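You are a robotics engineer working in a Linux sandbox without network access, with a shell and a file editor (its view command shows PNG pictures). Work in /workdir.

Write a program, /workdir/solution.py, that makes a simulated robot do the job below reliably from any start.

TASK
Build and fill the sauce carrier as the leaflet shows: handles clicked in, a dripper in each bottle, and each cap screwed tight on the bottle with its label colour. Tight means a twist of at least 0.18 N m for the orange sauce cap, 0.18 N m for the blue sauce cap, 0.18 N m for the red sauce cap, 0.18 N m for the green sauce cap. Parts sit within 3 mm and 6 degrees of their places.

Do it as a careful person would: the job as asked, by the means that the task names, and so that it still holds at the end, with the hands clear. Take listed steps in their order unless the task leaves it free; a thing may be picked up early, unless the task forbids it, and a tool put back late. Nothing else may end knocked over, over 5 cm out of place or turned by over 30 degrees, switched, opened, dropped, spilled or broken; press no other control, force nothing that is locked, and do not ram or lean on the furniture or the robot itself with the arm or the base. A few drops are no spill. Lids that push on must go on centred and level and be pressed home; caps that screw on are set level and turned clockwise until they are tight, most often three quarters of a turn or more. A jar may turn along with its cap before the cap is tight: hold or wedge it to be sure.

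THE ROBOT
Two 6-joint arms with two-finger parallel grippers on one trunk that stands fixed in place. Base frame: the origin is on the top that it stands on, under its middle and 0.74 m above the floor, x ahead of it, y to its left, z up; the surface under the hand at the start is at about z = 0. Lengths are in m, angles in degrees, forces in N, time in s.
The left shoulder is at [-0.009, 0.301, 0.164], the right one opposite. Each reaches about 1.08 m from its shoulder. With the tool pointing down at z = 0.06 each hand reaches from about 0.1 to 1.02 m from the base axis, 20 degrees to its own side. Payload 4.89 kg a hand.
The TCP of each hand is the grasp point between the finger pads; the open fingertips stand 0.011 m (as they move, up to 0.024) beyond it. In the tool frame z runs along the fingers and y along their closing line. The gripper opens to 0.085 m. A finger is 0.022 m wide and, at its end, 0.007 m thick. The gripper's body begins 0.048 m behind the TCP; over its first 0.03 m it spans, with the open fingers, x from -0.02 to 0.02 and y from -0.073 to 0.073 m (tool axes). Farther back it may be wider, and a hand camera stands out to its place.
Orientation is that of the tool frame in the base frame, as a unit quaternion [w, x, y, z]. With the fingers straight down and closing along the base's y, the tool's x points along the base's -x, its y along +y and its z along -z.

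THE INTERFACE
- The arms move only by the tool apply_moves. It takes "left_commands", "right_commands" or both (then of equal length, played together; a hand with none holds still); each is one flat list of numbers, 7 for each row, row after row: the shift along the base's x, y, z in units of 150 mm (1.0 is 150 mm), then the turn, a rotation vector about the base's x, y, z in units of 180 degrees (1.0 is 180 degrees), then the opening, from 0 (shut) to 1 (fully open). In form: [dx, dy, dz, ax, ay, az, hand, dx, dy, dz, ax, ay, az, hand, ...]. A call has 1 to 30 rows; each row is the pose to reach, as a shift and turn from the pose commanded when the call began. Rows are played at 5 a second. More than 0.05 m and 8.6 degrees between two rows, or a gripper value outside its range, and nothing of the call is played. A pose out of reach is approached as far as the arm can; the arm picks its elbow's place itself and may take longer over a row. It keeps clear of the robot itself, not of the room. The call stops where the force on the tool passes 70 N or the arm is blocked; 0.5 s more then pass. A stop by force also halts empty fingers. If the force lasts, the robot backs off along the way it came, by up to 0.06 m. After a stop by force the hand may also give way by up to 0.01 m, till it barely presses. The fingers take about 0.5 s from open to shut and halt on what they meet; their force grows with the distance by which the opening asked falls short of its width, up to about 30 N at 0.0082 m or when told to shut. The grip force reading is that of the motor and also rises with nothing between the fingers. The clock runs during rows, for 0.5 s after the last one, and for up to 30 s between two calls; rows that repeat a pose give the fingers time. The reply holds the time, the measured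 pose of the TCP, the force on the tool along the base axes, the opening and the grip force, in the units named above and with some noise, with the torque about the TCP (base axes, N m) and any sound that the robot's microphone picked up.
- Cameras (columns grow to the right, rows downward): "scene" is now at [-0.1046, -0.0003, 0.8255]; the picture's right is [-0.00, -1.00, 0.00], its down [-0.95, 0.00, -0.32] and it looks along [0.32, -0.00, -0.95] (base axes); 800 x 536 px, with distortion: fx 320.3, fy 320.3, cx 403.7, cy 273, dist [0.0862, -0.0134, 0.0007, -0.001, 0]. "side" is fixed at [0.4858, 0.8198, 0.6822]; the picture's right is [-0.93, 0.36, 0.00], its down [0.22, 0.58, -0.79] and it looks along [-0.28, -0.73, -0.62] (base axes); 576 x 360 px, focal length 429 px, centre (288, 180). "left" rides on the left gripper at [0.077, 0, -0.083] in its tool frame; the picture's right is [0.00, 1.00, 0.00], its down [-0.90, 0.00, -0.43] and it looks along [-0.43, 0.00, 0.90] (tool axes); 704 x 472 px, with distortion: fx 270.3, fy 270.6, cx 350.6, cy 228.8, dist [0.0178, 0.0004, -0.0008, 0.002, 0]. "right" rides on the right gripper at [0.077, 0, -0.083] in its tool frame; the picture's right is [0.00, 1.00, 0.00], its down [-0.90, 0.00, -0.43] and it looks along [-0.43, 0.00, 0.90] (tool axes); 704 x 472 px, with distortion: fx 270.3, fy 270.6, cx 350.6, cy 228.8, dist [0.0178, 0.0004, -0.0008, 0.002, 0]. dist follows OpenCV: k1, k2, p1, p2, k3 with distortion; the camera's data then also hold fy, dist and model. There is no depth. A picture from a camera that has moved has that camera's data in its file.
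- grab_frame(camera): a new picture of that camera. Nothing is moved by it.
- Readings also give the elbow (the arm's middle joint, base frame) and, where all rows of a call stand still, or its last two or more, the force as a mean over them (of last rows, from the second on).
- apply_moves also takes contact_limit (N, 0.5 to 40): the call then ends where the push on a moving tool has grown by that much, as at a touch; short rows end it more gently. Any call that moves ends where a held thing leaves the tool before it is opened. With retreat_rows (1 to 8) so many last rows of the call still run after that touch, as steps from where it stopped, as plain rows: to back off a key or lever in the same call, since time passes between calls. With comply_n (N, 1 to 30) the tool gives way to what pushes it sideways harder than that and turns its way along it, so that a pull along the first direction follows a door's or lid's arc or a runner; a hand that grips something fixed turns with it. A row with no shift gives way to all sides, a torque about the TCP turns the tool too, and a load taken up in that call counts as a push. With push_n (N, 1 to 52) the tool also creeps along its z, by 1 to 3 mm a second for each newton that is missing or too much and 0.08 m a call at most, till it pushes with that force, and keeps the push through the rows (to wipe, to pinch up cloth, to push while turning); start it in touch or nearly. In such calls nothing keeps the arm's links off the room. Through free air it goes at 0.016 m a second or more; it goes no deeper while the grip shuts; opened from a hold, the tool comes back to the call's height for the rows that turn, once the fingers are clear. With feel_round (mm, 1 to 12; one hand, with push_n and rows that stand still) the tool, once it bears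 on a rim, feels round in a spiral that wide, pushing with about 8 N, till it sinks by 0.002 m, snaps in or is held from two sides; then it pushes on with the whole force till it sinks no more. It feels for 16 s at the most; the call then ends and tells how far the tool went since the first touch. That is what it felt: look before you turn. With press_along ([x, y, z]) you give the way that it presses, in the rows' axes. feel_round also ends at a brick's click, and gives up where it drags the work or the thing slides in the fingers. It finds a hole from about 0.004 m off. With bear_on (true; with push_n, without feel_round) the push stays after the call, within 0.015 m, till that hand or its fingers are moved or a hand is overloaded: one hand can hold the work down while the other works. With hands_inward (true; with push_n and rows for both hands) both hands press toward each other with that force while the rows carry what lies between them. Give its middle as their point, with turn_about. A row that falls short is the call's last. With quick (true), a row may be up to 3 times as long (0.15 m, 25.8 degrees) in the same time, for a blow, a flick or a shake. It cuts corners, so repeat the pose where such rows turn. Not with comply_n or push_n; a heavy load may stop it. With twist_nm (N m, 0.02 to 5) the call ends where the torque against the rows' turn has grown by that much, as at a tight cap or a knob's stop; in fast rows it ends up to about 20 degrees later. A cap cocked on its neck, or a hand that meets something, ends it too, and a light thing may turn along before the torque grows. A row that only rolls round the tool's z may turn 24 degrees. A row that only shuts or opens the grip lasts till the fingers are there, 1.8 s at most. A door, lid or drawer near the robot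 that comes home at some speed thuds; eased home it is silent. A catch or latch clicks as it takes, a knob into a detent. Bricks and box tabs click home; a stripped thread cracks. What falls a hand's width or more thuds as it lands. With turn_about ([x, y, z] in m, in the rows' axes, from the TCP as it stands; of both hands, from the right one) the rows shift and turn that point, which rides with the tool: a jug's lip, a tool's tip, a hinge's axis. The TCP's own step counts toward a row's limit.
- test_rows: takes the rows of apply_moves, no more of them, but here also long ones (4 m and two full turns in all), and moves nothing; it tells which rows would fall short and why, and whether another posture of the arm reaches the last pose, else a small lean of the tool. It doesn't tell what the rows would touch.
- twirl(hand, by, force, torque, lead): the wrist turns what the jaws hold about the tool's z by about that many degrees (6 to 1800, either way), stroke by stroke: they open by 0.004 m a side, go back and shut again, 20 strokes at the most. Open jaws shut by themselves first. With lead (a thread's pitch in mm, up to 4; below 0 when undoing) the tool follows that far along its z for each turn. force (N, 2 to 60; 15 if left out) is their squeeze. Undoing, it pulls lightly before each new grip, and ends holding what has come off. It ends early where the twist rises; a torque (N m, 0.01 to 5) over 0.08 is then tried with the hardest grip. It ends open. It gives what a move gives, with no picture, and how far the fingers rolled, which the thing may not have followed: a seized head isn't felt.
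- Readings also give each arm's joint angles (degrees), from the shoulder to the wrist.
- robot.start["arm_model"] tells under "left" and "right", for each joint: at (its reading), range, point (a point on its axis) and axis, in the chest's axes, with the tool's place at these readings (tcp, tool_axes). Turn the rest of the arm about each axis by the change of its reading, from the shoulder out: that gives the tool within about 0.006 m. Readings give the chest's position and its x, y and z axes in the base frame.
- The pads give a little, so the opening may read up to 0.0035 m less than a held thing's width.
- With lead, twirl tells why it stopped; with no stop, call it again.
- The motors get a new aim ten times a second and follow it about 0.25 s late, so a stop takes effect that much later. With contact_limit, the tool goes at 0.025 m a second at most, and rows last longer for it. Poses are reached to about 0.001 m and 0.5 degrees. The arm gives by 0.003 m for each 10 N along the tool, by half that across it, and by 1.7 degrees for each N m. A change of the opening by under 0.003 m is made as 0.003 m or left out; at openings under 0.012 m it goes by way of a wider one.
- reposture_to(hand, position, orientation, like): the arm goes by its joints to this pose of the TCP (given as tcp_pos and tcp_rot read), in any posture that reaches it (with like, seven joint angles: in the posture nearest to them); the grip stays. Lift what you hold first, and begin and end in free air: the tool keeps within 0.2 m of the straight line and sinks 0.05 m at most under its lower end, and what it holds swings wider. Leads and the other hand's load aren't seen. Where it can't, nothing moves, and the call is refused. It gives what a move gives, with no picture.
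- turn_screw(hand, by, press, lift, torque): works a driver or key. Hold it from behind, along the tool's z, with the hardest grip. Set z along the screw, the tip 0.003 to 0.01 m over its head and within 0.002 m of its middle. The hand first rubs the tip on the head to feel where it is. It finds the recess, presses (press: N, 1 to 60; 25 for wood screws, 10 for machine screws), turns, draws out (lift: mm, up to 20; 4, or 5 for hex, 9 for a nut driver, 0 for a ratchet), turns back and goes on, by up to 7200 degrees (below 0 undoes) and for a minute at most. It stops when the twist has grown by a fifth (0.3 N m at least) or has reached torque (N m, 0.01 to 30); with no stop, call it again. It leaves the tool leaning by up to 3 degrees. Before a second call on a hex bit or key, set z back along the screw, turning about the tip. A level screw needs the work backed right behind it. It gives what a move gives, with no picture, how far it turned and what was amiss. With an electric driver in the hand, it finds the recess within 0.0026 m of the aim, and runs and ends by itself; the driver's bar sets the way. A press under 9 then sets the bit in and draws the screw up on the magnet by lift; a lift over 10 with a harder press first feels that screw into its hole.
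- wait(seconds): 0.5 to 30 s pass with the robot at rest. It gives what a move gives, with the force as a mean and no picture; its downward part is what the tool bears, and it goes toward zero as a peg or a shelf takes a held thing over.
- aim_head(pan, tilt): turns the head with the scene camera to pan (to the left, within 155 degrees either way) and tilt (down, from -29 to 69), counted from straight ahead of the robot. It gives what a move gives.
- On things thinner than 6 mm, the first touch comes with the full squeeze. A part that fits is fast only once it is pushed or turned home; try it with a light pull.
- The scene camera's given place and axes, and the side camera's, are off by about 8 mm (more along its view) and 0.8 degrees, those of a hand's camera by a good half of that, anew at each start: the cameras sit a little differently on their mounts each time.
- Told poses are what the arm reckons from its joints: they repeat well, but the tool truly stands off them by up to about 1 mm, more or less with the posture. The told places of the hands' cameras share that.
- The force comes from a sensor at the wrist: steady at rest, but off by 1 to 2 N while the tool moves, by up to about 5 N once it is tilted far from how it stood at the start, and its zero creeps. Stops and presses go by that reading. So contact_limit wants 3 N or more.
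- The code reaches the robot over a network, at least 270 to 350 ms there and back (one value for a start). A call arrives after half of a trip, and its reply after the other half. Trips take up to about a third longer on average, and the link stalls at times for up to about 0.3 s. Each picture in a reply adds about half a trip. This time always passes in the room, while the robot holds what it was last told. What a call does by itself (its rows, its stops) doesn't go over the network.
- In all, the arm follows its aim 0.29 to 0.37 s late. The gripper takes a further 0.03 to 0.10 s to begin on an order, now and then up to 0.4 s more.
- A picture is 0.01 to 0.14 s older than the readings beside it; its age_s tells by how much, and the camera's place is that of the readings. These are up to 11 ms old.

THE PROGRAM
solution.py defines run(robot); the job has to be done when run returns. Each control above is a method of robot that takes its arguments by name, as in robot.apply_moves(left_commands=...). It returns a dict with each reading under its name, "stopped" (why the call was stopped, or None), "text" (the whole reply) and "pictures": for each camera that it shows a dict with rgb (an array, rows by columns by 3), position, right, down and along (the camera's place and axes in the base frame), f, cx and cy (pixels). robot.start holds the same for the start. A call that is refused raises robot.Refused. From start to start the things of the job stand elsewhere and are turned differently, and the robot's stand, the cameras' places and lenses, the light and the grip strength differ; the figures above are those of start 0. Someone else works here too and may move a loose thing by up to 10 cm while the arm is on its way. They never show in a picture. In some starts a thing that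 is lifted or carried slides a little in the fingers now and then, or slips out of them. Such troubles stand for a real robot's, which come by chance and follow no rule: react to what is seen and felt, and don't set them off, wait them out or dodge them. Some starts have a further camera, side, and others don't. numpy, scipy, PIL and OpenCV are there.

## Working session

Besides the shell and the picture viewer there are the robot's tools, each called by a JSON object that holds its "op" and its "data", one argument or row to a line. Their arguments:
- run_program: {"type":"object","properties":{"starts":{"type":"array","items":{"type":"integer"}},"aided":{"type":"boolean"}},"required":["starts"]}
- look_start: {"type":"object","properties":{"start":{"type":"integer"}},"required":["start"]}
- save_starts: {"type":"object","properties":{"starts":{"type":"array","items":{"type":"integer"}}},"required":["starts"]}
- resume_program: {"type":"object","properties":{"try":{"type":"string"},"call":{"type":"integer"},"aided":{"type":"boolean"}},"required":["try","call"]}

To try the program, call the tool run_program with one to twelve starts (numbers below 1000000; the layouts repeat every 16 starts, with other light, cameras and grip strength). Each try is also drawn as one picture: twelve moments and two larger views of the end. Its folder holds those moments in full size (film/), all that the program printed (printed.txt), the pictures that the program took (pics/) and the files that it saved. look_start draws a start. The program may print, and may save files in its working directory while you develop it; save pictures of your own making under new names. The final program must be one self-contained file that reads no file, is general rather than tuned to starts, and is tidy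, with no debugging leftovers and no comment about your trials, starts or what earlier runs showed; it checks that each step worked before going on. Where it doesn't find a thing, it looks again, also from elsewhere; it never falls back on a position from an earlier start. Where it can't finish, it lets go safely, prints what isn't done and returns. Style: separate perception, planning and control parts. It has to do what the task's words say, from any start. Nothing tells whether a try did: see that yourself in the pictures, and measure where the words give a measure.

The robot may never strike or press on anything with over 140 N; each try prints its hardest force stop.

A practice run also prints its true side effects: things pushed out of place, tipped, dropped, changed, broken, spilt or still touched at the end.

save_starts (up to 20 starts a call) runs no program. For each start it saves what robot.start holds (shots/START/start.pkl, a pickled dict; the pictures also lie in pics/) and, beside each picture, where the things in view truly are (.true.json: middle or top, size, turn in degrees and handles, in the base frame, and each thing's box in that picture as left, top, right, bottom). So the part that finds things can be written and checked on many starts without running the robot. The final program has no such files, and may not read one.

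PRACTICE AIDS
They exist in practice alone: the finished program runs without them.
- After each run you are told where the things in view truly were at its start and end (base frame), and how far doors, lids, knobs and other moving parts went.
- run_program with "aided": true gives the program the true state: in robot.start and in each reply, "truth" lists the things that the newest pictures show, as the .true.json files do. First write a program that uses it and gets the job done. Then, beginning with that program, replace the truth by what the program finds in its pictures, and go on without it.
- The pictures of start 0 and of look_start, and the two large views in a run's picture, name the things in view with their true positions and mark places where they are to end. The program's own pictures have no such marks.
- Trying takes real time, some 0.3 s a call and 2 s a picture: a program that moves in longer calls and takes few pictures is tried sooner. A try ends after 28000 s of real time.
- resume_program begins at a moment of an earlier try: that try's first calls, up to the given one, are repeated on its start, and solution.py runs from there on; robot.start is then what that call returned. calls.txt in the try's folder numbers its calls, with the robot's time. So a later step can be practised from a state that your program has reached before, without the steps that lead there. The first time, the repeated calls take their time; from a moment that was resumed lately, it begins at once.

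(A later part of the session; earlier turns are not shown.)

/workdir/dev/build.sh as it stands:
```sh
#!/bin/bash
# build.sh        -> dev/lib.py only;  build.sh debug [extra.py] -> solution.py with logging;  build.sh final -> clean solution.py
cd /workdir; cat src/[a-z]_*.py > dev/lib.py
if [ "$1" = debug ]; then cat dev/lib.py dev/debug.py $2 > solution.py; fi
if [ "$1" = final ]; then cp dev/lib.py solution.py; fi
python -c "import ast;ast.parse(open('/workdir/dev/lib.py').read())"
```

```bash
cd /workdir; dev/build.sh final; python dev/lint.py; cat src/i_job.py
```

```text
2562 lines


# ======================================================================================
# Control: looking at things and handling them
# ======================================================================================

SOCKET_DEPTH = 0.018
INSECURE_SLIDE = 0.01
SEARCH_ROUNDS = [np.r_[[0 * Z], circle(count) * radius * MM] for count, radius in ((4, 0.8), (6, 1.4), (8, 2.2))]


class Bench:
    """Both hands at work: they get about, look, pick things up and set them down."""

    def __init__(self, robot):
        readings = dict(robot.start)
        self.hands = {side: Hand(robot, readings, side) for side in SIDES}
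        self.scene = Scene()
        self.planner = Planner(self.scene, {side: hand.linkage for side, hand in self.hands.items()},
                               lambda side: self.hands[side].posture)
        self.origin = None

    def go(self, hand, posture):
        """Brings an arm to a posture by a free way, with the other arm out of that way."""
        other = self.hands[OTHER[hand.side]]
        for arm, goal in (other, self.planner.parking(other.side)), (hand, posture):
            if length((goal - arm.posture) * TRAVEL_WEIGHTS) > (0.03 if arm is other else 0.002):
                route = self.planner.route(arm.side, goal, max(arm.width, arm.opening), arm.load_points)
                if route is None:
                    raise Hindrance(arm.side, goal, "has no free way")
                arm.follow(route)

    def view_from(self, hand):
        """A new picture by a hand's camera."""
        screens = [(shape_of(CAMERA_POLE), np.eye(4))]
        for arm in self.hands.values():
            capsules = arm.linkage.capsules(arm.posture[None])[0]
            screens += [(shape_of(capsules[:Linkage.ELBOW] if arm is hand else capsules), np.eye(4)),
                        (hand_shape(arm.width), arm.pose)]
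        return View(hand.picture(), hand.pose @ hand.mount, tuple(screens))

    def look_at(self, hand, *things):
        """Measures the things and the hand's load from where the hand is."""
        view, places = self.view_from(hand), [thing.corners for thing in things]
        if hand.load:
            hand.load_pose = pose_in_hand(view, hand.load.kind, hand.pose, hand.load_as_grasped)
            hand.load.pose = hand.pose @ hand.load_pose
        self.scene.update(view)
        for thing, place in zip(things, places):
            if not self.scene.measure(view, thing) or length(thing.corners - place).max() > 0.018:
                raise Hindrance(hand.side, hand.posture, f"does not see the {thing.kind.name} where it was")
        return view

    def get_ready(self):
        """Draws the arms up and in, finds where their cameras sit and looks round their shoulders."""
        for hand in self.hands.values():
            hand.unfold()
            heading, reach = hand.posture[:2]
            pictures = [hand.picture()]
            for posture in ((heading, reach, CRUISE, 0, 0, 0),
                            (heading, 0.36, CRUISE, 0, 0, 0),
                            (heading, 0.36, CRUISE, 0, 0, hand.linkage.outward * 100 * DEG)):
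                hand.follow([np.array(posture)])
                pictures.append(hand.picture())
            hand.mount = measure_mount(pictures)
            hand.gains = measure_gains(pictures, hand.mount)
            self.look_at(hand)

    def find(self, *kinds):
        """Looks from one place after another till no thing of these kinds is lacking."""
        looks = []
        while self.scene.lacking(*kinds):
            lacking = self.scene.lacking(*kinds)
            if len(looks) == 20:
                self.scene.believe_lying(*lacking)
                raise Setback("it can't find: " + ", ".join(kind.name for kind in lacking))
            target = self.planner.next_target(lacking, looks)
            hand = self.go_to_see(target, max(kind.viewing_distance for kind in lacking),
                                  [view.eye for view, _ in looks])
            looks.append((self.view_from(hand), target))
            self.scene.update(looks[-1][0], widen=0.02 * max(len(looks) - 6, 0))

    def go_to_see(self, target, nearest, earlier_eyes):
        for side, posture in self.planner.viewpoints(target, nearest, earlier_eyes)[:6]:
            try:
                self.go(self.hands[side], posture)
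                return self.hands[side]
            except Setback as setback:
                print(f"Trying another viewpoint: {setback}.")
        raise Setback("no viewpoint can be reached")

    def stand_before(self, hand, thing, grip, opening):
        """Brings the hand to a little short of a grip on a thing, from where it can take a close look."""
        hand.opening = min(opening, FULLY_OPEN)
        self.go(hand, hand.posture_for(backed_off(thing.pose @ grip, STAND_OFF)))
        if abs(hand.width - hand.opening) > 3 * MM:
            hand.set_opening(opening)

    def grasp(self, thing, transfer):
        """Shuts the transfer's hand on a thing. Gives the thing's pose in the tool frame."""
        hand, pinch = self.hands[transfer.side], transfer.pinch
        self.stand_before(hand, thing, transfer.grip, pinch.opening)
        self.look_at(hand, thing)
        hand.close_in(backed_off(thing.pose @ transfer.grip, 2 * MM * pinch.on_shoulder))
        if pinch.on_shoulder:
            hand.set_opening((pinch.width + 3.5) * MM)
            hand.touch_down(6 * MM)
            hand.glide(raised(hand.pose, -1.2 * MM))
            hand.set_opening(pinch.width * MM, gripping=True)
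        planned = inverse(transfer.grip)
        miss = difference(inverse(hand.pose) @ thing.pose, planned)
        if not hand.pinch(pinch.width * MM):
            self.scene.disbelieve(thing)
            raise Setback(f"the fingers did not close on the {thing.kind.name}")
        return nudged(planned, miss * [1, 0, not pinch.on_shoulder, 0, 1, 0])

    def pick_up(self, part, transfer):
        """Grasps and lifts a part. If it slides far between the pads, it goes straight back down."""
        hand, pose_in_tool = self.hands[transfer.side], self.grasp(part, transfer)
        self.origin, grasp = (part.pose, part.carrier), hand.pose
        hand.hold(part, pose_in_tool)
        hand.glide(raised(grasp, LIFT))
        self.look_at(hand)
        if (hand.pose @ pose_in_tool - part.pose)[2, 3] > INSECURE_SLIDE:
            hand.touch_down(LIFT + 3 * MM)
            if hand.height - grasp[2, 3] > INSECURE_SLIDE / 2:
                self.release(hand, *self.origin)
                raise Setback(f"the {part.kind.name} slid in the fingers")
            hand.hold(part, pose_in_tool)
            hand.glide(raised(grasp, LIFT))
        return hand

    def hover_over(self, hand, goal, height):
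        self.go(hand, hand.posture_for(raised(goal @ inverse(hand.load_pose), height)))

    @staticmethod
    def lower_load(hand, goal, height):
        """Lowers the load from a height above its goal. Tells at what height it bears, or None."""
        aim = goal @ inverse(hand.load_pose)
        if not hand.glide(raised(aim, height), CAREFUL, contact_limit=5):
            hand.settle_at(raised(aim, height))
            if not (hand.load.kind is SLAT and hand.wiggle_in() or hand.touch_down(height + 0.016)):
                return None
        return hand.height - aim[2, 3]

    def slide_in(self, hand, goal, depth, slack, offsets):
        """Slides the load down a seat till it bears within `slack` of its goal.

        Where it bears on an edge, it is lifted and tried at the next offset. If none will do,
        it ends above the seat again and gives False.
        """
        height = depth
        hand.glide(raised(goal @ inverse(hand.load_pose), depth + 0.014), CAREFUL)
        for offset in offsets:
            height = self.lower_load(hand, shift(offset) @ goal, height + 3 * MM)
            if height is None:
                break
            if height < slack:
                return True
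            hand.glide(raised(hand.pose, 3 * MM))
        hand.glide(raised(hand.pose, goal[2, 3] + depth + HOVER - hand.load.pose[2, 3]))
        return False

    @staticmethod
    def release(hand, pose, carrier, state=LOOSE):
        part = hand.load
        hand.let_go()
        part.pose, part.state, part.carrier = pose, state, carrier
        hand.back_off()

    def set_down(self, hand, spot, carrier=None):
        """Stands the load on a free spot, or in a socket of the carrier."""
        self.hover_over(hand, spot, LIFT)
        self.look_at(hand)
        if not self.slide_in(hand, spot, SOCKET_DEPTH, 0.012, SEARCH_ROUNDS[1]):
            raise Setback(f"the {hand.load.kind.name} can't be set down")
        self.release(hand, spot, carrier)

    def draw_out(self, part):
        """Rolls or slides a lying part some way out of a tight place, under shut fingers. True if they met it."""
        plan = None if is_upright(part.pose) else self.planner.drawing_out(part)
        if plan is None:
            return False
        side, pose, stroke = plan
        hand, grip = self.hands[side], inverse(part.pose) @ pose
        self.stand_before(hand, part, grip, 0)
        self.look_at(hand, part)
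        hand.close_in(raised(part.pose @ grip, 0.012))
        if not hand.touch_down(0.017):
            return False
        part.pose, part.doubted = shift(stroke / 2) @ part.pose, True
        hand.wipe(stroke)
        return True

    def recover(self):
        """Leaves both hands empty and clear of the things. A load goes back where it came from."""
        for hand in self.hands.values():
            if hand.load:
                if hand.among_things:
                    hand.among_things = False
                    hand.glide(raised(hand.pose, LIFT))
                self.set_down(hand, *self.origin)
            if hand.among_things:
                hand.withdraw()
                self.look_at(hand)

    def stand_clear(self):
        """Lowers any load till it bears and lets go, and parks both arms."""
        for hand in sorted(self.hands.values(), key=lambda hand: not (hand.load or hand.among_things)):
            try:
                if hand.load:
                    hand.touch_down(hand.height)
                hand.withdraw()
                self.go(hand, self.planner.parking(hand.side))
            except Setback as setback:
                print(f"The {hand.side} hand stays where it is: {setback}.")


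# ======================================================================================
# Control: the job
# ======================================================================================

TIGHT_TWIST = 0.18
TIGHT_CAP_HEIGHT = 0.14
THREAD_ANGLE = 660 * DEG
HARD_PRESS = 51
SEATED = 2.5 * MM
ATTEMPTS = 8


class Job:
    """Builds the carrier step by step, as the leaflet shows."""

    def __init__(self, robot):
        self.bench = Bench(robot)
        self.hands, self.scene, self.planner = self.bench.hands, self.bench.scene, self.bench.planner
        self.fastenings = {CAP: (self.screw_on, self.centre), HANDLE: (self.click_in,)}
        self.parts_in = {}
        self.finished = set()
        self.approved_base = None

    @property
    def base(self):
        return self.scene.all_of(BASE)[0]

    def support_of(self, seat):
        """The thing that takes the seat's part."""
        if seat.kind in (DRIPPER, CAP):
            return next(part for other, part in self.parts_in.items()
                        if other.kind is BOTTLE and other.sauce == seat.sauce)
        return self.base

    def goal_of(self, seat):
        goal, support = seat.pose_on(self.base.pose), self.support_of(seat)
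        if support.kind is BOTTLE:
            goal[:2, 3] = support.pose[:2, 3]
        return goal

    # ---- bringing things ----

    def bring_base_within_reach(self):
        """Slides the base a little if the arms can't do all their work on it where it stands."""
        if self.approved_base and length(self.base.corners - self.approved_base.corners).max() < 0.015:
            return
        slide = None if self.planner.can_finish_on(self.base.pose) else self.planner.base_shift(self.base)
        if slide:
            hand = self.hands[slide.side]
            self.bench.grasp(self.base, slide)
            hand.glide(slide.goal @ slide.grip, CAREFUL, contact_limit=15)
            self.scene.move(self.base, slide.goal)
            hand.withdraw()
            self.bench.look_at(hand, self.base)
        self.approved_base = copy.copy(self.base)

    def insert(self, hand, seat, spin):
        part, support, depth = hand.load, self.support_of(seat), seat.depth * MM
        self.bench.hover_over(hand, self.goal_of(seat) @ spin, depth + HOVER)
        for either in self.hands.values():
            either.heard_click = False
        for offsets in SEARCH_ROUNDS:
            self.bench.look_at(hand, support)
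            goal = self.goal_of(seat) @ spin
            if self.bench.slide_in(hand, goal, depth, seat.slack * MM, offsets):
                felt_home = part.pose[2, 3] < goal[2, 3] + SEATED
                self.bench.release(hand, goal, support, FITTED)
                self.parts_in[seat] = part
                if (seat.kind not in self.fastenings and felt_home
                        and self.scene.measure(self.bench.view_from(hand), part)):
                    self.finished.add(seat)
                return
        raise Setback(f"the {seat} does not go down into its place")

    def choose_transfer(self, seats):
        """Gives one of these seats, its part's pose there, a part for it and the transfer that brings it nearer."""
        for self.planner.housing_berth in USUAL_BERTH, TIGHT_BERTH:
            for seat, part in itertools.product(self.planner.in_order(seats, self.base), self.scene.besides()):
                goal = self.goal_of(seat)
                transfer = seat.takes(part) and self.planner.transfer(part, goal, seat.depth * MM + HOVER)
                if transfer:
                    return seat, goal, part, transfer
        part = next(filter(seats[0].takes, self.scene.besides()), None)
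        if part and not self.bench.draw_out(part):
            self.scene.disbelieve(part)
        raise Setback(f"no hand can bring the {seats[0]}")

    def bring(self, seats):
        """Takes a part one move nearer to one of these seats."""
        self.bench.find(BASE, seats[0].kind)
        self.bring_base_within_reach()
        seat, goal, part, transfer = self.choose_transfer(seats)
        hand = self.bench.pick_up(part, transfer)
        if transfer.goal is goal:
            self.insert(hand, seat, transfer.spin)
        else:
            self.bench.set_down(hand, transfer.goal @ transfer.spin)

    # ---- fastening ----

    def stand_over(self, cap, turned=0):
        """Brings a hand over a cap, turned by about this angle from where its stroke begins.

        Gives the hand, its grip on the cap and the spins open to it.
        """
        plan = self.planner.turning(cap.top)
        if plan is None:
            raise Setback("no hand can turn the cap")
        hand, spins = self.hands[plan[0]], plan[1][:, 5]
        grip = inverse(cap.pose) @ hand.linkage.poses(plan[1])[np.argmin(np.abs(spins[0] - turned - spins))]
        self.bench.stand_before(hand, cap, grip, CAP_WIDTH + FINGER_PLAY)
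        self.scene.refer_to(self.bench.look_at(hand, cap), self.base)
        return hand, cap.pose @ grip, spins

    @staticmethod
    def pinch_cap(hand):
        if not hand.pinch(CAP_WIDTH):
            raise Setback("the fingers did not close on the cap")

    def screw_on(self, seat):
        """Runs a cap down its thread between the fingers, and tightens it."""
        cap = self.parts_in[seat]
        hand, grip, spins = self.stand_over(cap)
        if cap.pose[2, 3] > TIGHT_CAP_HEIGHT + MM:
            hand.close_in(grip)
            strokes = int(np.ceil(THREAD_ANGLE / np.ptp(spins) - 0.01))
            for _ in range(strokes):
                self.pinch_cap(hand)
                hand.spin_to(spins[0] - THREAD_ANGLE / strokes, cap.top, push_n=8)
                point = np.r_[cap.top[:2], hand.height]
                hand.let_go()
                hand.spin_to(spins[0], point, 20 * DEG, quick=True)
        self.tighten(hand, cap, spins)

    @staticmethod
    def tighten(hand, cap, spins):
        """Turns a cap under pressing fingertips till they slip on it.

        The pressure wedges the bottle against the base, so that it can't turn along.
        """
        touch_height = TIGHT_CAP_HEIGHT + CAP.shape.bounds.high[2] + fingertip(0)
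        hand.glide(shift(np.r_[cap.top[:2], touch_height + 0.012] - hand.pose[:3, 3]) @ hand.pose)
        hand.set_opening(0)
        idle = hand.twist
        if not hand.touch_down(0.017) or abs(hand.height - touch_height) > 2.5 * MM:
            raise Setback("the cap did not run down its thread")
        cap.pose[2, 3] = TIGHT_CAP_HEIGHT
        hand.press(HARD_PRESS)
        twists, given_way = [0], np.zeros(2)
        for spin in spins[3:27:3]:
            given_way += hand.pose[:2, 3] - cap.top[:2]
            hand.spin_to(spin, cap.top, 4 * DEG, push_n=HARD_PRESS, bear_on=True)
            twists.append(hand.twist - idle)
            if sorted(twists)[-2] > 1.35 * TIGHT_TWIST:
                break
        hand.ease_off(given_way)
        hand.back_off()
        if sorted(twists)[-2] < 1.2 * TIGHT_TWIST:
            raise Setback(f"the cap took a twist of only {sorted(twists)[-2]:.2f} N m")

    def centre(self, seat):
        """Lifts a bottle by its cap back to the middle of its cell, if tightening has moved it.

        It is measured from two sides, so that the camera's errors cancel.
        """
        cap, bottle = self.parts_in[seat], self.support_of(seat)
        for tolerance in np.array([1.4, 1.5, 1.7, 1.9]) * MM:
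            error = np.zeros(3)
            for turned in np.pi, 0:
                hand, grip, _ = self.stand_over(cap, turned)
                error[:2] += (seat.pose_on(self.base.pose)[:2, 3] - cap.top[:2]) / 2
            bottle.pose[:2, 3] = cap.top[:2]
            if length(error) < tolerance:
                return
            hand.close_in(grip)
            self.pinch_cap(hand)
            lifted = raised(hand.pose, 5 * MM)
            hand.glide(lifted)
            hand.settle_at(shift(error) @ lifted, beyond=grip[2, 3] - bottle.pose[2, 3])
            hand.touch_down(0.011)
            hand.withdraw()
        raise Setback("the bottle does not stay in the middle of its cell")

    def stand_to_press(self, part):
        """Brings shut fingers over a part. Gives the hand, and its pose on the part's top in the part's frame."""
        plan = self.planner.pressing(part, standing(part.top, yaw_of(part.pose)))
        if plan is None:
            raise Setback(f"no hand can press the {part.kind.name}")
        hand, grip = self.hands[plan[0]], inverse(part.pose) @ plan[1]
        self.bench.stand_before(hand, part, grip, 0)
        return hand, grip

    def feel_height(self, seat):
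        """Makes sure, by a touch on its top, of a part that was not both felt and seen to go home."""
        part = self.parts_in[seat]
        hand, grip = self.stand_to_press(part)
        touched = hand.glide(raised(part.pose @ grip, 0.02), CAREFUL, contact_limit=5) or hand.touch_down(0.026)
        excess = hand.height - (part.pose @ grip)[2, 3]
        hand.back_off()
        if not touched or excess > SEATED:
            part.pose, part.doubted = raised(part.pose, max(excess, 0)), not touched
            self.start_over(seat)

    def click_in(self, seat):
        handle = self.parts_in[seat]
        hand, grip = self.stand_to_press(handle)
        self.bench.look_at(hand, handle)
        hand.close_in(raised(handle.pose @ grip, 0.01))
        if not hand.touch_down(0.016):
            raise Setback("the fingers met no handle")
        hand.press(HARD_PRESS)
        hand.ease_off()
        hand.back_off()
        if not any(hand.heard_click for hand in self.hands.values()):
            raise Setback("the handle did not click")

    def start_over(self, seat):
        """Counts a seat as empty again, so that its part is taken up and fitted anew."""
        print(f"The {seat} does not sit in its place.")
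        part = self.parts_in.pop(seat)
        part.state, part.carrier = LOOSE, None if part.doubted else part.carrier

    # ---- the whole ----

    def persist(self, action, *arguments):
        """Does something, starting over after setbacks. True if it worked in the end."""
        for postures in self.planner.hindered.values():
            postures.clear()
        for attempt in range(ATTEMPTS + 1):
            try:
                if attempt:
                    self.bench.recover()
                if attempt < ATTEMPTS:
                    action(*arguments)
                    return True
            except Setback as setback:
                print(f"Setback: {setback}.")
                if isinstance(setback, Hindrance):
                    self.planner.hindered[setback.side].append(setback.posture)
        return False

    def do_step(self, seats):
        """Fills the seats of one of the leaflet's steps. True if the next step can follow."""
        for _ in range(4 * len(seats)):
            empty = [seat for seat in seats if seat not in self.parts_in]
            if not empty:
                return True
            if not self.persist(self.bring, empty):
                break
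            for seat in (self.parts_in.keys() & empty) - self.finished:
                results = [self.persist(fasten, seat) for fasten in self.fastenings.get(seat.kind, [self.feel_height])]
                if all(results) and seat in self.parts_in:
                    self.finished.add(seat)
        return False

    def run(self):
        if self.persist(self.bench.get_ready) and self.persist(self.bench.find, *FIXTURES, BOTTLE, CAP, HANDLE):
            for step in LEAFLET_STEPS:
                if not self.do_step(step):
                    break
        self.bench.stand_clear()
        undone = [str(seat) for seat in SEATS if seat not in self.finished]
        print(f"Not done: {', '.join(undone)}." if undone else "The carrier is built and filled.")


def run(robot):
    Job(robot).run()
```

```bash
cd /workdir; cat src/a_head.py src/c_kit.py
```

```text
"""Build and fill the sauce carrier with two arms.

The file has five parts: geometry, the kit's shapes, perception, planning and control.
Lengths are in metres and angles in radians unless a name says otherwise. A pose is a
4 x 4 matrix. Each part's own frame has its origin in the middle of its foot, z up.
"""
import contextlib
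import copy
import itertools
from dataclasses import dataclass
from functools import cached_property, lru_cache

import cv2
import numpy as np
from scipy.optimize import linear_sum_assignment, linprog
from scipy.sparse.csgraph import dijkstra
from scipy.spatial.distance import cdist
from scipy.spatial.transform import Rotation

MM = 0.001
DEG = np.pi / 180
X, Y, Z = np.eye(3)


# ======================================================================================
# The kit and the hand
# ======================================================================================

FULLY_OPEN = 0.085
FINGER_PLAY = 0.014


def mirrored(spans_list, axis):
    """The boxes and their mirror images along one axis."""
    flipped = [[(-high, -low) if index == axis else (low, high)
                for index, (low, high) in enumerate(spans)] for spans in spans_list]
    return list(spans_list) + flipped


def base_shape():
    end = [[(119.3, 137.3), (-45, 45), (12, 72)], [(112.1, 119.3), (-26.9, 26.9), (12, 72)]]
    end += mirrored([[(112.1, 119.3), (34.4, 45), (12, 72)]], 1)
    shape = Shape(2.5).boxes([[(-137.3, 137.3), (-48, 48), (0, 12)]] + mirrored(end, 0))
    for hole in grid((-128.4, 128.4), (-28.1, 28.1), [0]):
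        shape.rings([(72, 3.5)], shift(hole * MM))
    return shape


def slat_shape():
    teeth = mirrored([[(3.6, 53.4), (-3, 3), (0, 55)], [(60.6, 118), (-3, 3), (0, 55)]], 0)
    return Shape(1.5).boxes([[(-118, 118), (-3, 3), (0, 30)]] + teeth)


def divider_shape():
    hooks = mirrored([[(34.3, 40), (-2.5, 2.5), (20, 30)]], 0)
    return Shape(1.25).boxes([[(-40, 40), (-2.5, 2.5), (30, 56)],
                              [(-26.5, 26.5), (-2.5, 2.5), (0, 30)]] + hooks)


def handle_shape():
    grip, across = [(-15.4, 7.4), (15.4, 7.4)], shift(66.5 * MM * Z) @ turn(X * 90 * DEG)
    shape = Shape().lathe(grip, across).rings(grip, across)
    wire = np.array([(0, 28.1, 0), (0, 28.1, 55), (0, 26.6, 60.8), (0, 22.4, 65), (0, 16, 66.5)])
    for half in wire, wire * [1, -1, 1]:
        for start, step in zip(half, np.diff(half, axis=0)):
            frame = shift(start * MM) @ turn(-X * np.arctan2(step[1], step[2]))
            shape.lathe([(0, 2.9), (length(step), 2.9)], frame)
    return shape


def bottle_shape():
    profile = [(0, 22.6), (18, 22.6), (42, 21.6), (58, 23.2), (82, 23.2), (100, 17.8),
               (120, 10), (130, 10), (130, 10.9), (142, 10.9)]
    return Shape().lathe(profile).rings([(0, 22.6), (59.3, 23.2), (76.3, 23.2), (142, 10.9), (142, 7.4)])


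def dripper_shape():
    profile = [(0, 5.9), (9.2, 6.75), (9.2, 10), (12.2, 10), (12.2, 6.15), (22, 6.05)]
    return Shape(1).lathe(profile).rings([(0, 5.9), (9.2, 10), (12.2, 10), (22, 6.05), (22, 1.7)])


def cap_shape():
    profile = [(0, 14.65), (30, 14.65)]
    return Shape(1.5).lathe(profile).rings(profile)


def tray_shape(half_x, half_y, racks=()):
    shape = Shape(5).boxes(racks)
    floor = [[(-half_x, half_x), (-half_y, half_y), (0, 4)]]
    rims = mirrored([[(half_x - 4, half_x), (-half_y, half_y), (4, 12)]], 0)
    rims += mirrored([[(-half_x, half_x), (half_y - 4, half_y), (4, 12)]], 1)
    for x, y in (half_x, half_y), (-half_x, -half_y):
        shape.lines([(x, -0.88 * y, 12), (x, 0.88 * y, 12)])
        shape.lines([(-0.9 * x, y, 12), (0.9 * x, y, 12)])
    return shape.boxes(floor + rims, creases=False)


def leaflet_shape():
    """The room that the leaning leaflet takes, with its origin in the middle of its lower edge."""
    return Shape().boxes([[(0, 10), (-225, 225), (0, 305)]], turn(Y * 30 * DEG), creases=False)


@dataclass(frozen=True)
class Pinch:
    """A way to hold a part, in millimetres and degrees.

    The pads meet the part `width` apart, on either side of `point`, and the fingertips reach `bite`
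    beyond that point. The hand comes from above and closes along the part's y, unless it is `turned`
    from there. It may lean about its closing line by any of the `leans`, and stand `aside` along its x.
    With `on_shoulder`, the fingertips rest on a shoulder of the part, so that it can't tilt.
    """
    point: tuple
    width: float
    bite: float
    leans: tuple
    turned: tuple = (0, 0, 0)
    aside: float = 0.0
    on_shoulder: bool = False

    @property
    def opening(self):
        return min(max(self.width, 12) * MM + FINGER_PLAY, FULLY_OPEN)


@dataclass(eq=False)
class Kind:
    """What things of one sort have in common.

    `skin` lists points of the surface (mm) that show one of the `colours`, and `tints` tell
    the sauces apart. `rests` are the turns (degrees) from upright in which it can lie, rising, and
    `spins` the turns about its own z that change nothing. Things that are hard to spot are first
    sought on their `tray`, which may have `sockets` for them (x, y in mm, yaw in degrees). A thing
    counts as seen with `least_in_sight` of its outline in sight, and `least_support` (upright, lying)
    of that on edges. Where its ends are alike in outline, `hole` tells which has a dark hole (0 below,
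    1 above) and the radius of the rim round it (mm). The first of the `pinches` is the one to fit it
    with; the others, the surest first, serve to stand it up.
    """
    name: str
    count: int
    shape: Shape
    colours: tuple = ()
    skin: np.ndarray = None
    tints: tuple = ()
    rests: tuple = ((0, 0, 0),)
    spins: tuple = (0, 180)
    tray: "Kind" = None
    sockets: tuple = ()
    viewing_distance: float = 0.24
    least_in_sight: float = 0.6
    least_support: tuple = ()
    hole: tuple = ()
    pinches: tuple = ()

    @property
    def is_round(self):
        return len(self.spins) > 2

    @property
    def sight(self):
        """How far a camera can make out such a thing."""
        return 2.2 * self.viewing_distance

    @cached_property
    def resting_poses(self):
        """One pose for each way of lying, on a floor at z = 0 with the middle over the origin."""
        turns = turn(np.array(self.rests) * DEG) @ shift(-self.shape.middle)
        return shift(-apply(turns, self.shape.corners).min(axis=1) * Z) @ turns


def band(radius, *heights):
    return np.vstack([circle(6) * radius + Z * height for height in heights])


ANY_SPIN = tuple(range(0, 360, 15))
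END_TO_END, TOP_TO_BOTTOM = (0, 0, -90), (90, 0, 0)
SAUCES = ("orange", "blue", "red", "green")
RACKS = [[(50, 131.5), (-126, 126), (4, 18.5)], [(-12, 12), (-120, 120), (4, 18)],
         [(-95, -64.5), (-110, 110), (4, 22)]]
TRAY_FLOOR = 4 * MM
SOCKET_LEANS = (0, 3, -3, 6, -6, 9, -9)
CAP_WIDTH = 29.7 * MM
LOOSE, HELD, FITTED = "loose", "held", "fitted"

LEAFLET = Kind("leaflet", 1, leaflet_shape())
BLUE_TRAY = Kind("blue tray", 1, tray_shape(147.5, 133, RACKS), ("slate",),
                 grid((-125, -40, 30), np.linspace(-110, 110, 6), [4]), spins=(0,), least_support=(0.58,))
WHITE_TRAY = Kind("white tray", 1, tray_shape(149, 120.5), ("white",),
                  grid(np.linspace(-130, 130, 5), np.linspace(-105, 105, 4), [4]),
                  least_in_sight=0.7, least_support=(0.68,))
BASE = Kind("base", 1, base_shape(), ("walnut",),
            np.r_[grid((-90, -30, 30, 90), (-20, 20), [12]), grid((-128, 128), (-40, 0, 40), [72])],
            least_in_sight=0.45, least_support=(0.58,),
            pinches=(Pinch((124.7, 0, 60), 25.2, 14, (0, 15), END_TO_END),))
SLAT = Kind("slat", 2, slat_shape(), ("wood",), grid((-105, -80, -30, 30, 80, 105), [0], (35, 54)),
            rests=((0, 0, 0), (0, 90, 0), (90, 0, 0)), tray=BLUE_TRAY, sockets=((62, 0, 90), (120, 0, 90)),
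            least_in_sight=0.45, least_support=(0.45, 0.55),
            pinches=(Pinch((0, 0, 44), 6, 12, (0, 15, 30)), Pinch((20, 0, 44), 6, 10, (45, 60)),
                     Pinch((0, 0, 27.5), 55, -8.6, (45,), TOP_TO_BOTTOM),
                     Pinch((0, 0, 27.5), 55, 1.6, (0,), TOP_TO_BOTTOM)))
DIVIDER = Kind("divider", 3, divider_shape(), ("wood",), grid((-30, -10, 10, 30), [0], (36, 55)),
               rests=((0, 0, 0), (90, 0, 0)), tray=BLUE_TRAY,
               sockets=((0, -88, 90), (0, 0, 90), (0, 88, 90)),
               least_in_sight=0.45, least_support=(0.52, 0.6),
               pinches=(Pinch((0, 0, 47), 5, 10, (0, 15, 30)), Pinch((0, 0, 30), 80, -9.1, (45,), END_TO_END),
                        Pinch((0, 0, 34), 80, -2.8, (70, 110), END_TO_END),
                        Pinch((0, 0, 34), 80, 1.1, (90,), END_TO_END)))
HANDLE = Kind("handle", 2, handle_shape(), ("red",),
              apply(turn(X * 90 * DEG), band(4, -11, 11)) + 66.5 * Z,
              rests=((0, 0, 0), (0, 86, 0)), tray=BLUE_TRAY, sockets=((-80, -60, 0), (-80, 60, 0)),
              least_support=(0.48, 0.45),
              pinches=(Pinch((0, 0, 52), 62, 9, (0, 15, 30, 45, 60)), Pinch((0, 0, 44), 62, 1, (70,)),
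                       Pinch((0, 0, 42), 62, -1.8, (55,)), Pinch((0, 0, 66.5), 14.8, 3, (80, 90, 100), TOP_TO_BOTTOM),
                       Pinch((0, 28.1, 40), 5.8, 2, (70, 85, 100))))
BOTTLE = Kind("bottle", 4, bottle_shape(), ("orange", "white", "red", "green"),
              np.r_[band(16, 15), band(16, 92), band(11, 106)],
              tints=((0.33, 0.36), (0.06, 0.13), (0.78, 0.5), (0.02, 0.48)),
              rests=((0, 0, 0), (0, 90, 0)), spins=ANY_SPIN, least_in_sight=0.7, least_support=(0.48, 0.5),
              pinches=(Pinch((0, 0, 135), 22.4, 13, (0, 15, 30)),
                       Pinch((0, 0, 66), 46.4, 14, (30, 45, 60, 90, 115)),
                       Pinch((0, 0, 70), 46.4, 6, (45, 60, 90, 115)), Pinch((0, 0, 14), 45.2, 7, (70, 90, 115))))
DRIPPER = Kind("dripper", 4, dripper_shape(), ("white",), np.r_[band(8, 12), band(4.5, 22)],
               rests=((0, 0, 0), (0, 70, 0), (0, 110, 0)), spins=ANY_SPIN,
               tray=WHITE_TRAY, viewing_distance=0.14, least_in_sight=0.8, least_support=(0.36, 0.42), hole=(1, 4),
               pinches=(Pinch((0, 0, 18), 12.5, 6.2, (0,), on_shoulder=True),
                        Pinch((0, 0, 10.7), 20.2, 3, (35, 60, 90, 120)),
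                        *(Pinch((0, 0, 10.8), width, 3, (35, 60, 90, 120, 145), (skew, 0, 0), aside=6)
                          for skew, width in ((0, 20.2), (30, 21.5), (-30, 21.5), (62, 24.8), (-62, 24.8)))))
CAP = Kind("cap", 4, cap_shape(), SAUCES, np.r_[band(10, 8), band(10, 28)],
           tints=((0.46, 0.54), (-0.3, -0.32), (1.0, 0.17), (-0.32, 0.38)),
           rests=((0, 0, 0), (0, 90, 0)), spins=ANY_SPIN, least_in_sight=0.7, least_support=(0.6, 0.71),
           pinches=(Pinch((0, 0, 20), 29.7, 8, (0, 15, 30, 45, 60)),))
TRAYS = (BLUE_TRAY, WHITE_TRAY)
FIXTURES = TRAYS + (BASE,)
PARTS = (BOTTLE, CAP, HANDLE, SLAT, DIVIDER, DRIPPER)
KINDS = FIXTURES + PARTS


@dataclass(eq=False)
class Thing:
    """One thing, as last seen.

    `extent` tells how much outline that sighting rested on, and `tints` holds the tints of all
    sightings. A thing that sits in a socket or a seat has a `carrier`, and goes along with it.
    """
    kind: Kind
    pose: np.ndarray
    tints: tuple = ()
    support: float = 0.0
    extent: float = 0.0
    sauce: str = ""
    doubted: bool = False
    state: str = LOOSE
    carrier: "Thing" = None

    @property
    def middle(self):
        return apply(self.pose, self.kind.shape.middle)

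    @property
    def top(self):
        return apply(self.pose, self.kind.shape.bounds.high * Z)

    @property
    def corners(self):
        return apply(self.pose, self.kind.shape.corners)

    def distance(self, points):
        return self.kind.shape.distance(apply(inverse(self.pose), points))

    def overlaps(self, other):
        return any(a.distance(apply(b.pose, b.kind.shape.cores)).min() < -MM
                   for a, b in ((self, other), (other, self)))


def fingertip(width):
    """How far the fingertips stand beyond the TCP at this opening."""
    return -0.0328 + np.sqrt(0.0572 ** 2 - (width / 2 - 0.0057) ** 2)


def hand_shape(width):
    """The fingers, their links and the palm in the tool frame."""
    gap, tip = width / 2 / MM, fingertip(width) / MM
    finger = [[(-11, 11), (gap, gap + 7), (tip - 37.5, tip)],
              [(-7.5, 7.5), (gap + 7, gap + 13), (tip - 37.5, tip - 6)],
              [(-14, 14), (gap, gap + 32), (tip - 55, tip - 37.5)],
              [(-19, 19), (max(gap * 0.6, 5), 72), (-90, tip - 55)]]
    return Shape(50).boxes(mirrored(finger, 1) + [[(-20, 20), (-45, 45), (-90, -54)]])


def open_fingers():
    """The edges of the fully open fingers that a hand's camera sees."""
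    shape = Shape(1.5)
    for chain in ([(10.54, 49.82, -25), (10.62, 49.75, -10)],
                  [(10.81, 49.48, -1), (10.74, 49.45, 6)],
                  [(10.05, 48.91, 8.63), (10.05, 42.74, 8.57)],
                  [(6, 42.85, 10.9), (-6, 42.85, 10.9)],
                  [(-11.28, 42.98, 5), (-11.48, 43.07, -25)],
                  [(9.17, 28.03, -50.98), (8.88, 19.59, -60.48)],
                  [(11.22, 74.8, -46.08), (11.88, 74.36, -38.16)],
                  [(8.18, 65.77, -34.24), (8.33, 60.65, -32.52)]):
        shape.lines(chain).lines(np.array(chain) * [1, -1, 1])
    return shape


OPEN_FINGERS = open_fingers()
CAMERA_HOUSINGS = Shape().boxes([[(60, 98), (-21, 21), (-120, -78)], [(-55, -33), (-20, 20), (-125, -80)]],
                                creases=False)
SIDES = ("left", "right")
OTHER = {"left": "right", "right": "left"}
```

```bash
cd /workdir; cat src/g_plans.py
```

```text
# ======================================================================================
# Planning: the steps, and which hand does them how
# ======================================================================================

STAND_OFF = 0.07
LIFT = 0.06
HOVER = 0.022
CAP_GRIP = 0.006
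DRAWING_STROKE = 0.04
WIDE_BERTH, USUAL_BERTH, TIGHT_BERTH = 0.015, 0.012, 0.005  # between a shoulder's housing and things


@dataclass(frozen=True)
class Seat:
    """Where the leaflet puts a part in the base's frame (mm, degrees).

    The part slides in by `depth`. Once it is within `slack` of its place, it is past all edges.
    """
    kind: Kind
    place: tuple
    depth: float
    slack: float
    yaw: float = 0.0
    sauce: str = ""

    def __str__(self):
        return f"{self.sauce} {self.kind.name}".strip()

    def pose_on(self, base_pose):
        return base_pose @ standing(np.array(self.place) * MM, self.yaw * DEG)

    def takes(self, thing):
        return thing.kind is self.kind and thing.state == LOOSE and thing.sauce in ("", self.sauce)


CELLS = tuple(zip(SAUCES, (-85.5, -28.5, 28.5, 85.5)))
LEAFLET_STEPS = ([Seat(SLAT, (0, y, 12), 60, 12) for y in (-30.65, 30.65)],
                 [Seat(DIVIDER, (x, 0, 12), 55, 14, yaw=90) for x in (0, -57, 57)],
                 [Seat(BOTTLE, (x, 0, 12), 60, 14, sauce=sauce) for sauce, x in CELLS],
                 [Seat(DRIPPER, (x, 0, 145), 9, 6, sauce=sauce) for sauce, x in CELLS],
                 [Seat(CAP, (x, 0, 146), 21, 5, sauce=sauce) for sauce, x in CELLS],
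                 [Seat(HANDLE, (x, 0, 53), 19, 8) for x in (-128.4, 128.4)])
SEATS = [seat for step in LEAFLET_STEPS for seat in step]


def either_way(*amounts):
    return sorted({sign * amount for amount in amounts for sign in (1, -1)})


@lru_cache(maxsize=None)
def grips_of(kind):
    """The pinch of each grip, and the tool's poses in the part's frame by grip and spin."""
    pinches, grips = [], []
    for pinch in kind.pinches:
        frame = shift(np.array(pinch.point) * MM) @ turn(np.array(pinch.turned) * DEG) @ TOOL_DOWN
        reach = pinch.bite * MM - fingertip(pinch.width * MM)
        for lean, aside in itertools.product(either_way(*pinch.leans), either_way(pinch.aside)):
            grip = frame @ turn(Y * lean * DEG) @ shift(X * aside * MM + Z * reach)
            pinches.append(pinch)
            grips.append(turn(np.outer(kind.spins, Z * DEG)) @ grip)
    return pinches, np.array(grips)


@dataclass
class Transfer:
    """One hand takes a part by `grip` and sets it down at `goal @ spin`."""
    side: str
    pinch: Pinch
    grip: np.ndarray
    goal: np.ndarray
    spin: np.ndarray
    cost: float


class Planner:
    """Chooses hands, grips, viewpoints and ways.

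    `posture_of(side)` tells where an arm is now. It shuns the postures in which an arm was `hindered`.
    """

    def __init__(self, scene, linkages, posture_of, housing_berth=USUAL_BERTH):
        self.scene, self.linkages, self.posture_of, self.housing_berth = scene, linkages, posture_of, housing_berth
        self.hindered = {side: [] for side in SIDES}

    def room(self, side, other_parked=True):
        """The room for one arm, with the other arm parked or where it is now."""
        other = OTHER[side]
        posture = (self.parking(other) if other_parked else self.posture_of(other))[None]
        hand = apply(self.linkages[other].poses(posture)[0], HAND_CAPSULES[:, :6].reshape(-1, 3))
        slim_pole = CAMERA_POLE - np.r_[np.zeros(6), Room.robot_berth / 2]
        capsules = np.r_[slim_pole, self.linkages[other].capsules(posture)[0],
                         np.c_[hand.reshape(-1, 6), HAND_CAPSULES[:, 6]]]
        room = Room(self.linkages[side], self.obstacles(), capsules, self.wall)
        for leaflet in self.scene.all_of(LEAFLET):
            room.strip = leaflet.middle[1] + np.array([-0.8, 0.8])
        return room

    @property
    def wall(self):
        """The x of the wall that the leaflet leans on; a nearer one till that is known."""
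        return next((leaflet.corners[:, 0].max() + 0.03 for leaflet in self.scene.all_of(LEAFLET)), 0.6)

    def obstacles(self, *without):
        return [thing for thing in self.scene.things if thing.state != HELD and thing not in without]

    def from_shoulders(self, points):
        return np.min([length(points[..., :2] - linkage.shoulder[:2]) for linkage in self.linkages.values()], axis=0)

    def in_order(self, seats, base):
        """The seats, with those last whose parts would stand in the way of a shoulder's housing."""
        return sorted(seats, key=lambda seat: self.from_shoulders(seat.pose_on(base.pose)[:3, 3])
                      < Linkage.HOUSING_SWEEP + 0.035)

    def free_headings(self, side):
        room = Room(self.linkages[side], self.obstacles(), CAMERA_POLE, self.wall)
        return room.free_headings(self.posture_of(side), self.housing_berth)

    def route(self, side, goal, width, load):
        """The postures through which an arm gets to a goal, past the other arm as it stands; else None."""
        room = self.room(side, other_parked=False)
        return room.route(self.posture_of(side), goal, self.free_headings(side), width, load)

    def parking(self, side):
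        """The posture in which an arm is least in the other's way."""
        heading = np.clip(self.linkages[side].outward * 150 * DEG, *self.free_headings(side))
        return np.array([heading, 0.36, CRUISE, 0, 0, 0])

    def station_costs(self, side, poses, lines):
        """The cost of working at each tool pose, and the postures there; infinite where it can't.

        Each of the `lines` is (things, opening, function): the function gives poses that the
        tool must be able to pass too.
        """
        linkage, (low, high) = self.linkages[side], self.free_headings(side)
        postures, gaps = linkage.postures(poses), np.full(len(poses), 0.012)
        room = self.room(side)
        for room.things, opening, passes in lines:
            for share in 0, 1, 0.3, 0.6:
                alive = gaps > MM
                if alive.any():
                    passed = linkage.postures(passes(poses[alive], share))
                    same_turn = np.abs(passed - postures[alive]).max(axis=1) < 1
                    usable = same_turn & (low <= passed[:, 0]) & (passed[:, 0] <= high)
                    gaps[alive] = np.minimum(gaps[alive], room.clearance(passed, opening)) * usable
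        tilts = np.arccos(np.clip(-poses[:, 2, 2], -1, 1))
        risks = sum(np.exp(-length((postures - other) * TRAVEL_WEIGHTS) / 0.5) for other in self.hindered[side])
        risks += 3 * np.maximum(linkage.overreach(postures) + 7 * DEG, 0)
        return np.where(gaps > MM, 1.5 * tilts + 30 * (0.012 - gaps) + risks, np.inf), postures

    def holds(self, side, kind, pose, rise, things, fitting):
        """The costs and postures, by grip and spin, of holding a part at this pose."""
        pinches, grips = grips_of(kind)
        costs, postures = np.full(grips.shape[:2], np.inf), np.zeros(grips.shape[:2] + (6,))
        level = np.abs((pose @ grips)[..., 2, 1]) < 0.22
        for rank, pinch in list(enumerate(kind.pinches))[not is_upright(pose):1 if fitting else None]:
            chosen = np.array([[other is pinch] for other in pinches]) & level
            if chosen.any():
                costs[chosen], postures[chosen] = self.station_costs(side, pose @ grips[chosen], [
                    (things + [Thing(kind, pose)], pinch.opening,
                     lambda poses, share: backed_off(poses, share * STAND_OFF)),
                    (things, pinch.width * MM, lambda poses, share: raised(poses, share * rise))])
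                costs[chosen] += 0.3 * rank
        return costs, postures

    def _best_transfer(self, kind, picks, places, goal):
        pinches, grips = grips_of(kind)
        options = []
        for side in picks.keys() & places.keys():
            (pick_costs, starts), (place_costs, ends) = picks[side], places[side]
            travel = (length((starts - self.posture_of(side)) * TRAVEL_WEIGHTS)[:, :, None]
                      + length((starts[:, :, None] - ends[:, None]) * TRAVEL_WEIGHTS))
            costs = pick_costs[:, :, None] + 1.2 * place_costs[:, None] + 0.12 * travel
            grip, first, last = np.unravel_index(np.argmin(costs), costs.shape)
            options.append(Transfer(side, pinches[grip], grips[grip, first], goal,
                                    grips[grip, last] @ inverse(grips[grip, first]), costs.min()))
        return min((option for option in options if option.cost < np.inf), key=lambda o: o.cost, default=None)

    def _able_hands(self, kind, pose, rise, things, fitting=False):
        holds = {side: self.holds(side, kind, pose, rise, things, fitting) for side in SIDES}
        return {side: hold for side, hold in holds.items() if hold[0].min() < np.inf}

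    def transfer(self, thing, goal, rise):
        """How to bring a part to its goal, or to a spot from where that can be done; else None.

        On that spot it may have to be set down in each of its rests in turn, till it stands upright.
        """
        kind, things = thing.kind, self.obstacles(thing)
        picks = self._able_hands(kind, thing.pose, LIFT, things)
        places = self._able_hands(kind, goal, rise, things, fitting=True) if picks else {}
        direct = self._best_transfer(kind, picks, places, goal)
        if direct or not places:
            return direct
        onward = [(spot, [places]) for spot in self.free_spots(kind, things, (thing.middle + goal[:3, 3]) / 2)]
        for rest in kind.resting_poses:
            for spot, ends in onward:
                stops = []
                for pose in self.roomy_poses(kind, things, spot, rest) if ends else ():
                    stop = self._able_hands(kind, pose, LIFT, things)
                    if any(self._best_transfer(kind, stop, end, None) for end in ends):
                        first_leg = self._best_transfer(kind, picks, stop, pose)
                        if first_leg:
                            return first_leg
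                        stops.append(stop)
                ends[:] = stops
        return None

    def gaps_round(self, points, things):
        """How far each point is from these things, the wall and the room that the robot's feet need."""
        feet = np.vstack([CAMERA_POLE] + [np.r_[linkage.shoulder * [1, 1, 0], linkage.shoulder, 0.075]
                                          for linkage in self.linkages.values()])
        return np.min([capsule_gaps(np.c_[points, np.full(len(points), 0.016)][:, None], feet),
                       self.wall - points[:, 0], *(thing.distance(points) for thing in things)], axis=0)

    def roomy_poses(self, kind, things, spot, rest):
        """The poses in which a part can be put on a spot in this rest, with some room all round.

        A handle stands nowhere but in its rack.
        """
        if kind is HANDLE and is_upright(rest):
            yield from self.scene.sockets_for(kind)
            return
        for yaw in np.arange(1 if kind.is_round and is_upright(rest) else 8) * 45 * DEG:
            pose = standing(spot, yaw) @ rest
            points = apply(pose, kind.shape.surface[::3])
            probes = points * [1, 1, 0] + (spot[2] + 5 * MM) * Z + np.resize(0.012 * circle(7), points.shape)
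            if (self.gaps_round(probes, things).min() > 4 * MM
                    and (points[:, 2].max() < 0.08 or self.from_shoulders(spot) > Linkage.HOUSING_SWEEP + 0.035)):
                yield pose

    def free_spots(self, kind, things, near):
        """Some spots on the bare table or a tray with room to stand a part, near and open ones first."""
        sides = [linkage.shoulder[1] for linkage in self.linkages.values()]
        spots = grid(np.arange(0.05, 0.46, 0.05), np.arange(min(sides), max(sides), 0.05), [0])
        spots[:, 2] = self.scene.floor_at(spots)
        for middle, radius in self.scene.haunts(*self.scene.missing(*PARTS)):
            spots = spots[length(spots - middle) > radius]
        hemmed_in = (self.from_shoulders(spots) < 0.25) | (self.gaps_round(spots + 0.06 * Z, things) < 0.055)
        free = (spot for spot in spots[np.argsort(length(spots - near) + 0.15 * hemmed_in)]
                if list(self.roomy_poses(kind, things, spot, kind.resting_poses[0])))
        return itertools.islice(free, 30)

    def turning(self, top):
        """The hand and the range of postures for turning a cap with its top at this point, or None."""
        options = []
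        for side, linkage in self.linkages.items():
            postures = np.repeat(linkage.postures((shift(top + CAP_GRIP * Z) @ TOOL_DOWN)[None]), 35, axis=0)
            postures[:, 5] = np.linspace(165, -165, 35) * DEG
            costs, _ = self.station_costs(side, linkage.poses(postures), [
                (self.obstacles(), CAP_WIDTH + FINGER_PLAY, lambda poses, share: backed_off(poses, share * STAND_OFF))])
            for able, run in itertools.groupby(zip(costs < np.inf, postures), key=lambda pair: pair[0]):
                run = np.array([posture for _, posture in run])
                if able and len(run) > 9:
                    travel = length((run[0] - self.posture_of(side)) * TRAVEL_WEIGHTS)
                    options.append((travel - 0.1 * len(run), side, run))
        return min(options, key=lambda option: option[0])[1:] if options else None

    def pressing(self, part, top, leans=(0, 12), stroke=0 * Z):
        """The hand and tool pose for pressing on a part with shut fingers, at this level pose; else None."""
        poses = np.array([top @ turn(Z * spin) @ TOOL_DOWN @ turn(Y * lean) @ shift(-fingertip(0) * Z)
                          for spin, lean in grid((0, 90, 180, 270), either_way(*leans)) * DEG])
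        lines = [(self.obstacles(part), 0, lambda poses, share: backed_off(poses, share * STAND_OFF)),
                 (self.obstacles(part), 0, lambda poses, share: shift(stroke) @ backed_off(poses, share * STAND_OFF))]
        options = [(cost + 0.12 * length((posture - self.posture_of(side)) * TRAVEL_WEIGHTS), side, pose)
                   for side in SIDES for cost, posture, pose in zip(*self.station_costs(side, poses, lines), poses)]
        cost, side, pose = min(options, key=lambda option: option[0])
        return (side, pose) if cost < np.inf else None

    def drawing_out(self, part):
        """The hand, tool pose and stroke for drawing a lying part toward the open under shut fingers, or None."""
        surface, things = apply(part.pose, part.kind.shape.surface), self.obstacles(part)
        crest = surface[np.argmax(surface[:, 2] - 0.1 * length(surface - part.middle))]
        top = standing(crest, np.arctan2(part.pose[1, 2], part.pose[0, 2]))
        strokes = apply(top, DRAWING_STROKE * np.array([X, Y, -X, -Y])) - crest
        gaps = np.array([self.gaps_round(surface + 2 * MM * Z + stroke, things) for stroke in strokes])
        for index in np.argsort(-np.minimum(gaps, 0.1).mean(axis=1)):
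            plan = gaps[index].min() > 0 and self.pressing(part, top, (0, 15, 30), strokes[index])
            if plan:
                return *plan, strokes[index]
        return None

    def can_finish_on(self, base_pose):
        """Whether the caps and handles, which need the most room, can be fitted with the base about here."""
        return all(self._with_filled_base(shift(error) @ base_pose).can_finish() for error in circle(3) * 5 * MM)

    def _with_filled_base(self, base_pose):
        """A planner for the time when the bottles stand in the base, and both arms face it."""
        scene = Scene()
        scene.things = [thing for thing in self.scene.sure_of(LEAFLET, HANDLE, *TRAYS) if thing.state == LOOSE]
        scene.things += [Thing(BASE, base_pose)]
        scene.things += [Thing(seat.kind, seat.pose_on(base_pose)) for seat in SEATS if seat.kind in (BOTTLE, CAP)]
        facing = {side: linkage.postures((base_pose @ TOOL_DOWN)[None])[0] for side, linkage in self.linkages.items()}
        return Planner(scene, self.linkages, facing.get, WIDE_BERTH)

    def can_finish(self):
        seats, base = LEAFLET_STEPS[-1], self.scene.all_of(BASE)[0]
        return (all(self.turning(cap.top) for cap in self.scene.all_of(CAP))
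                and all(self.transfer(handle, seat.pose_on(base.pose), seat.depth * MM + HOVER)
                        for handle in self.scene.all_of(HANDLE) for seat in seats))

    def base_shift(self, base):
        """The smallest slide of the base that brings all its seats within reach, or None."""
        things = [thing for thing in self.obstacles(base) if thing.state == LOOSE]
        offsets = np.vstack([0 * Z] + [circle(12) * radius * MM for radius in (15, 30, 46, 70, 95)])
        steps = np.array([np.r_[offset, angle * DEG * Z] for offset in offsets for angle in range(-56, 57, 14)])
        picks = self._able_hands(BASE, base.pose, 0, self.obstacles(base))
        sizes = (length(steps[:, :3]) / 0.05) ** 4 + (steps[:, 5] / (30 * DEG)) ** 4
        for step in steps[np.argsort(sizes)] if picks else ():
            way = np.array([nudged(base.pose, step * share) for share in (1, 0.7, 0.4)])
            swept = apply(way, BASE.shape.points[::5])
            if all(thing.distance(swept).min() > 6 * MM for thing in things) and self.can_finish_on(way[0]):
                slide = self._best_transfer(BASE, picks, self._able_hands(BASE, way[0], 0, things), way[0])
                if slide and slide.spin[0, 0] > 0:
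                    return slide
        return None

    def viewpoints(self, target, nearest, earlier_eyes):
        """The (side, posture) pairs for a look at the target, the best first."""
        poses = np.array([standing(target, yaw) @ turn(Y * tilt) @ backed_off(TOOL_DOWN, distance) for
                          yaw, tilt, distance in grid(np.arange(12) * 30 * DEG, np.arange(-2, 3) * 18 * DEG,
                                                      nearest + np.array([0, 0.08, 0.15]))])
        poses = poses[poses[:, 2, 3] > 0.92 * nearest]
        eyes = (poses @ NOMINAL_MOUNT)[:, :3, 3]
        spots = target + np.r_[0.02 * circle(3), 0.09 * circle(5)]
        rays = np.linspace(eyes[:, None], spots, 12)[2:-1].transpose(1, 2, 0, 3)
        rays = np.concatenate([rays, 0 * rays[..., :1]], axis=-1)
        novelty = sum(np.exp(-(length(eyes - eye) / 0.09) ** 2) for eye in earlier_eyes)
        options = []
        for side in SIDES:
            room = self.room(side)
            costs, postures = self.station_costs(side, poses, [(room.things, FULLY_OPEN, lambda poses, _: poses)])
            for opening in 0, FULLY_OPEN / 2, FULLY_OPEN:
                costs[room.clearance(postures, opening) < BERTH] = np.inf
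            own = self.linkages[side].capsules(postures)[:, :Linkage.ELBOW]
            hidden = np.mean([np.min([capsule_gaps(ray, own), capsule_gaps(ray, room.capsules),
                                      room.gaps_to_things(ray)], axis=0) < 0.005
                              for ray in rays.swapaxes(0, 1)], axis=0)
            costs = (0.3 * costs + 2 * hidden + novelty + 3 * length(eyes - target)
                     + 0.4 * length((postures - self.posture_of(side)) * TRAVEL_WEIGHTS))
            options += [(cost, side, posture) for cost, posture in zip(costs, postures) if cost < np.inf]
        return [option[1:] for option in sorted(options, key=lambda option: option[0])]

    def next_target(self, kinds, looks):
        """The spot where missing things most likely are, given the (view, target) looks so far."""
        spots = grid(np.arange(-0.15, 0.5, 0.04), np.arange(-0.6, 1.1, 0.04), [0.02])
        known = self.scene.all_of(*FIXTURES)
        anchors = [thing.middle for thing in known] or [np.array([0.3, 0.2, 0])]
        odds = np.exp(-cdist(spots, anchors).min(axis=1) / 0.3)
        sweep = 0.25
        if set(kinds) & set(FIXTURES):
            sweep = 0.14
            odds *= np.exp(-((spots[:, 0] - 0.38) / 0.2) ** 2)
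            for thing in self.scene.sure_of(*FIXTURES):
                odds *= np.clip(thing.distance(spots) / 0.12, 0.02, 1)
        for middle, radius in self.scene.haunts(*kinds):
            odds += 20 * np.exp(-(length(spots - middle) / (radius + 0.05)) ** 2)
        for view, target in looks:
            plain = view.shows(spots) & (length(spots - view.eye) < 0.9 * min(kind.sight for kind in kinds))
            odds *= 1 - 0.9 * plain * np.exp(-(length(spots - target) / sweep) ** 4)
        for thing in self.scene.all_of(*kinds):
            odds += 20 * thing.doubted * np.exp(-(length((spots - thing.middle)[:, :2]) / 0.04) ** 2)
        for _, target in looks:
            odds *= 1 - 0.6 * np.exp(-(length(spots - target) / 0.08) ** 2)
        return spots[np.argmax(odds)]
```

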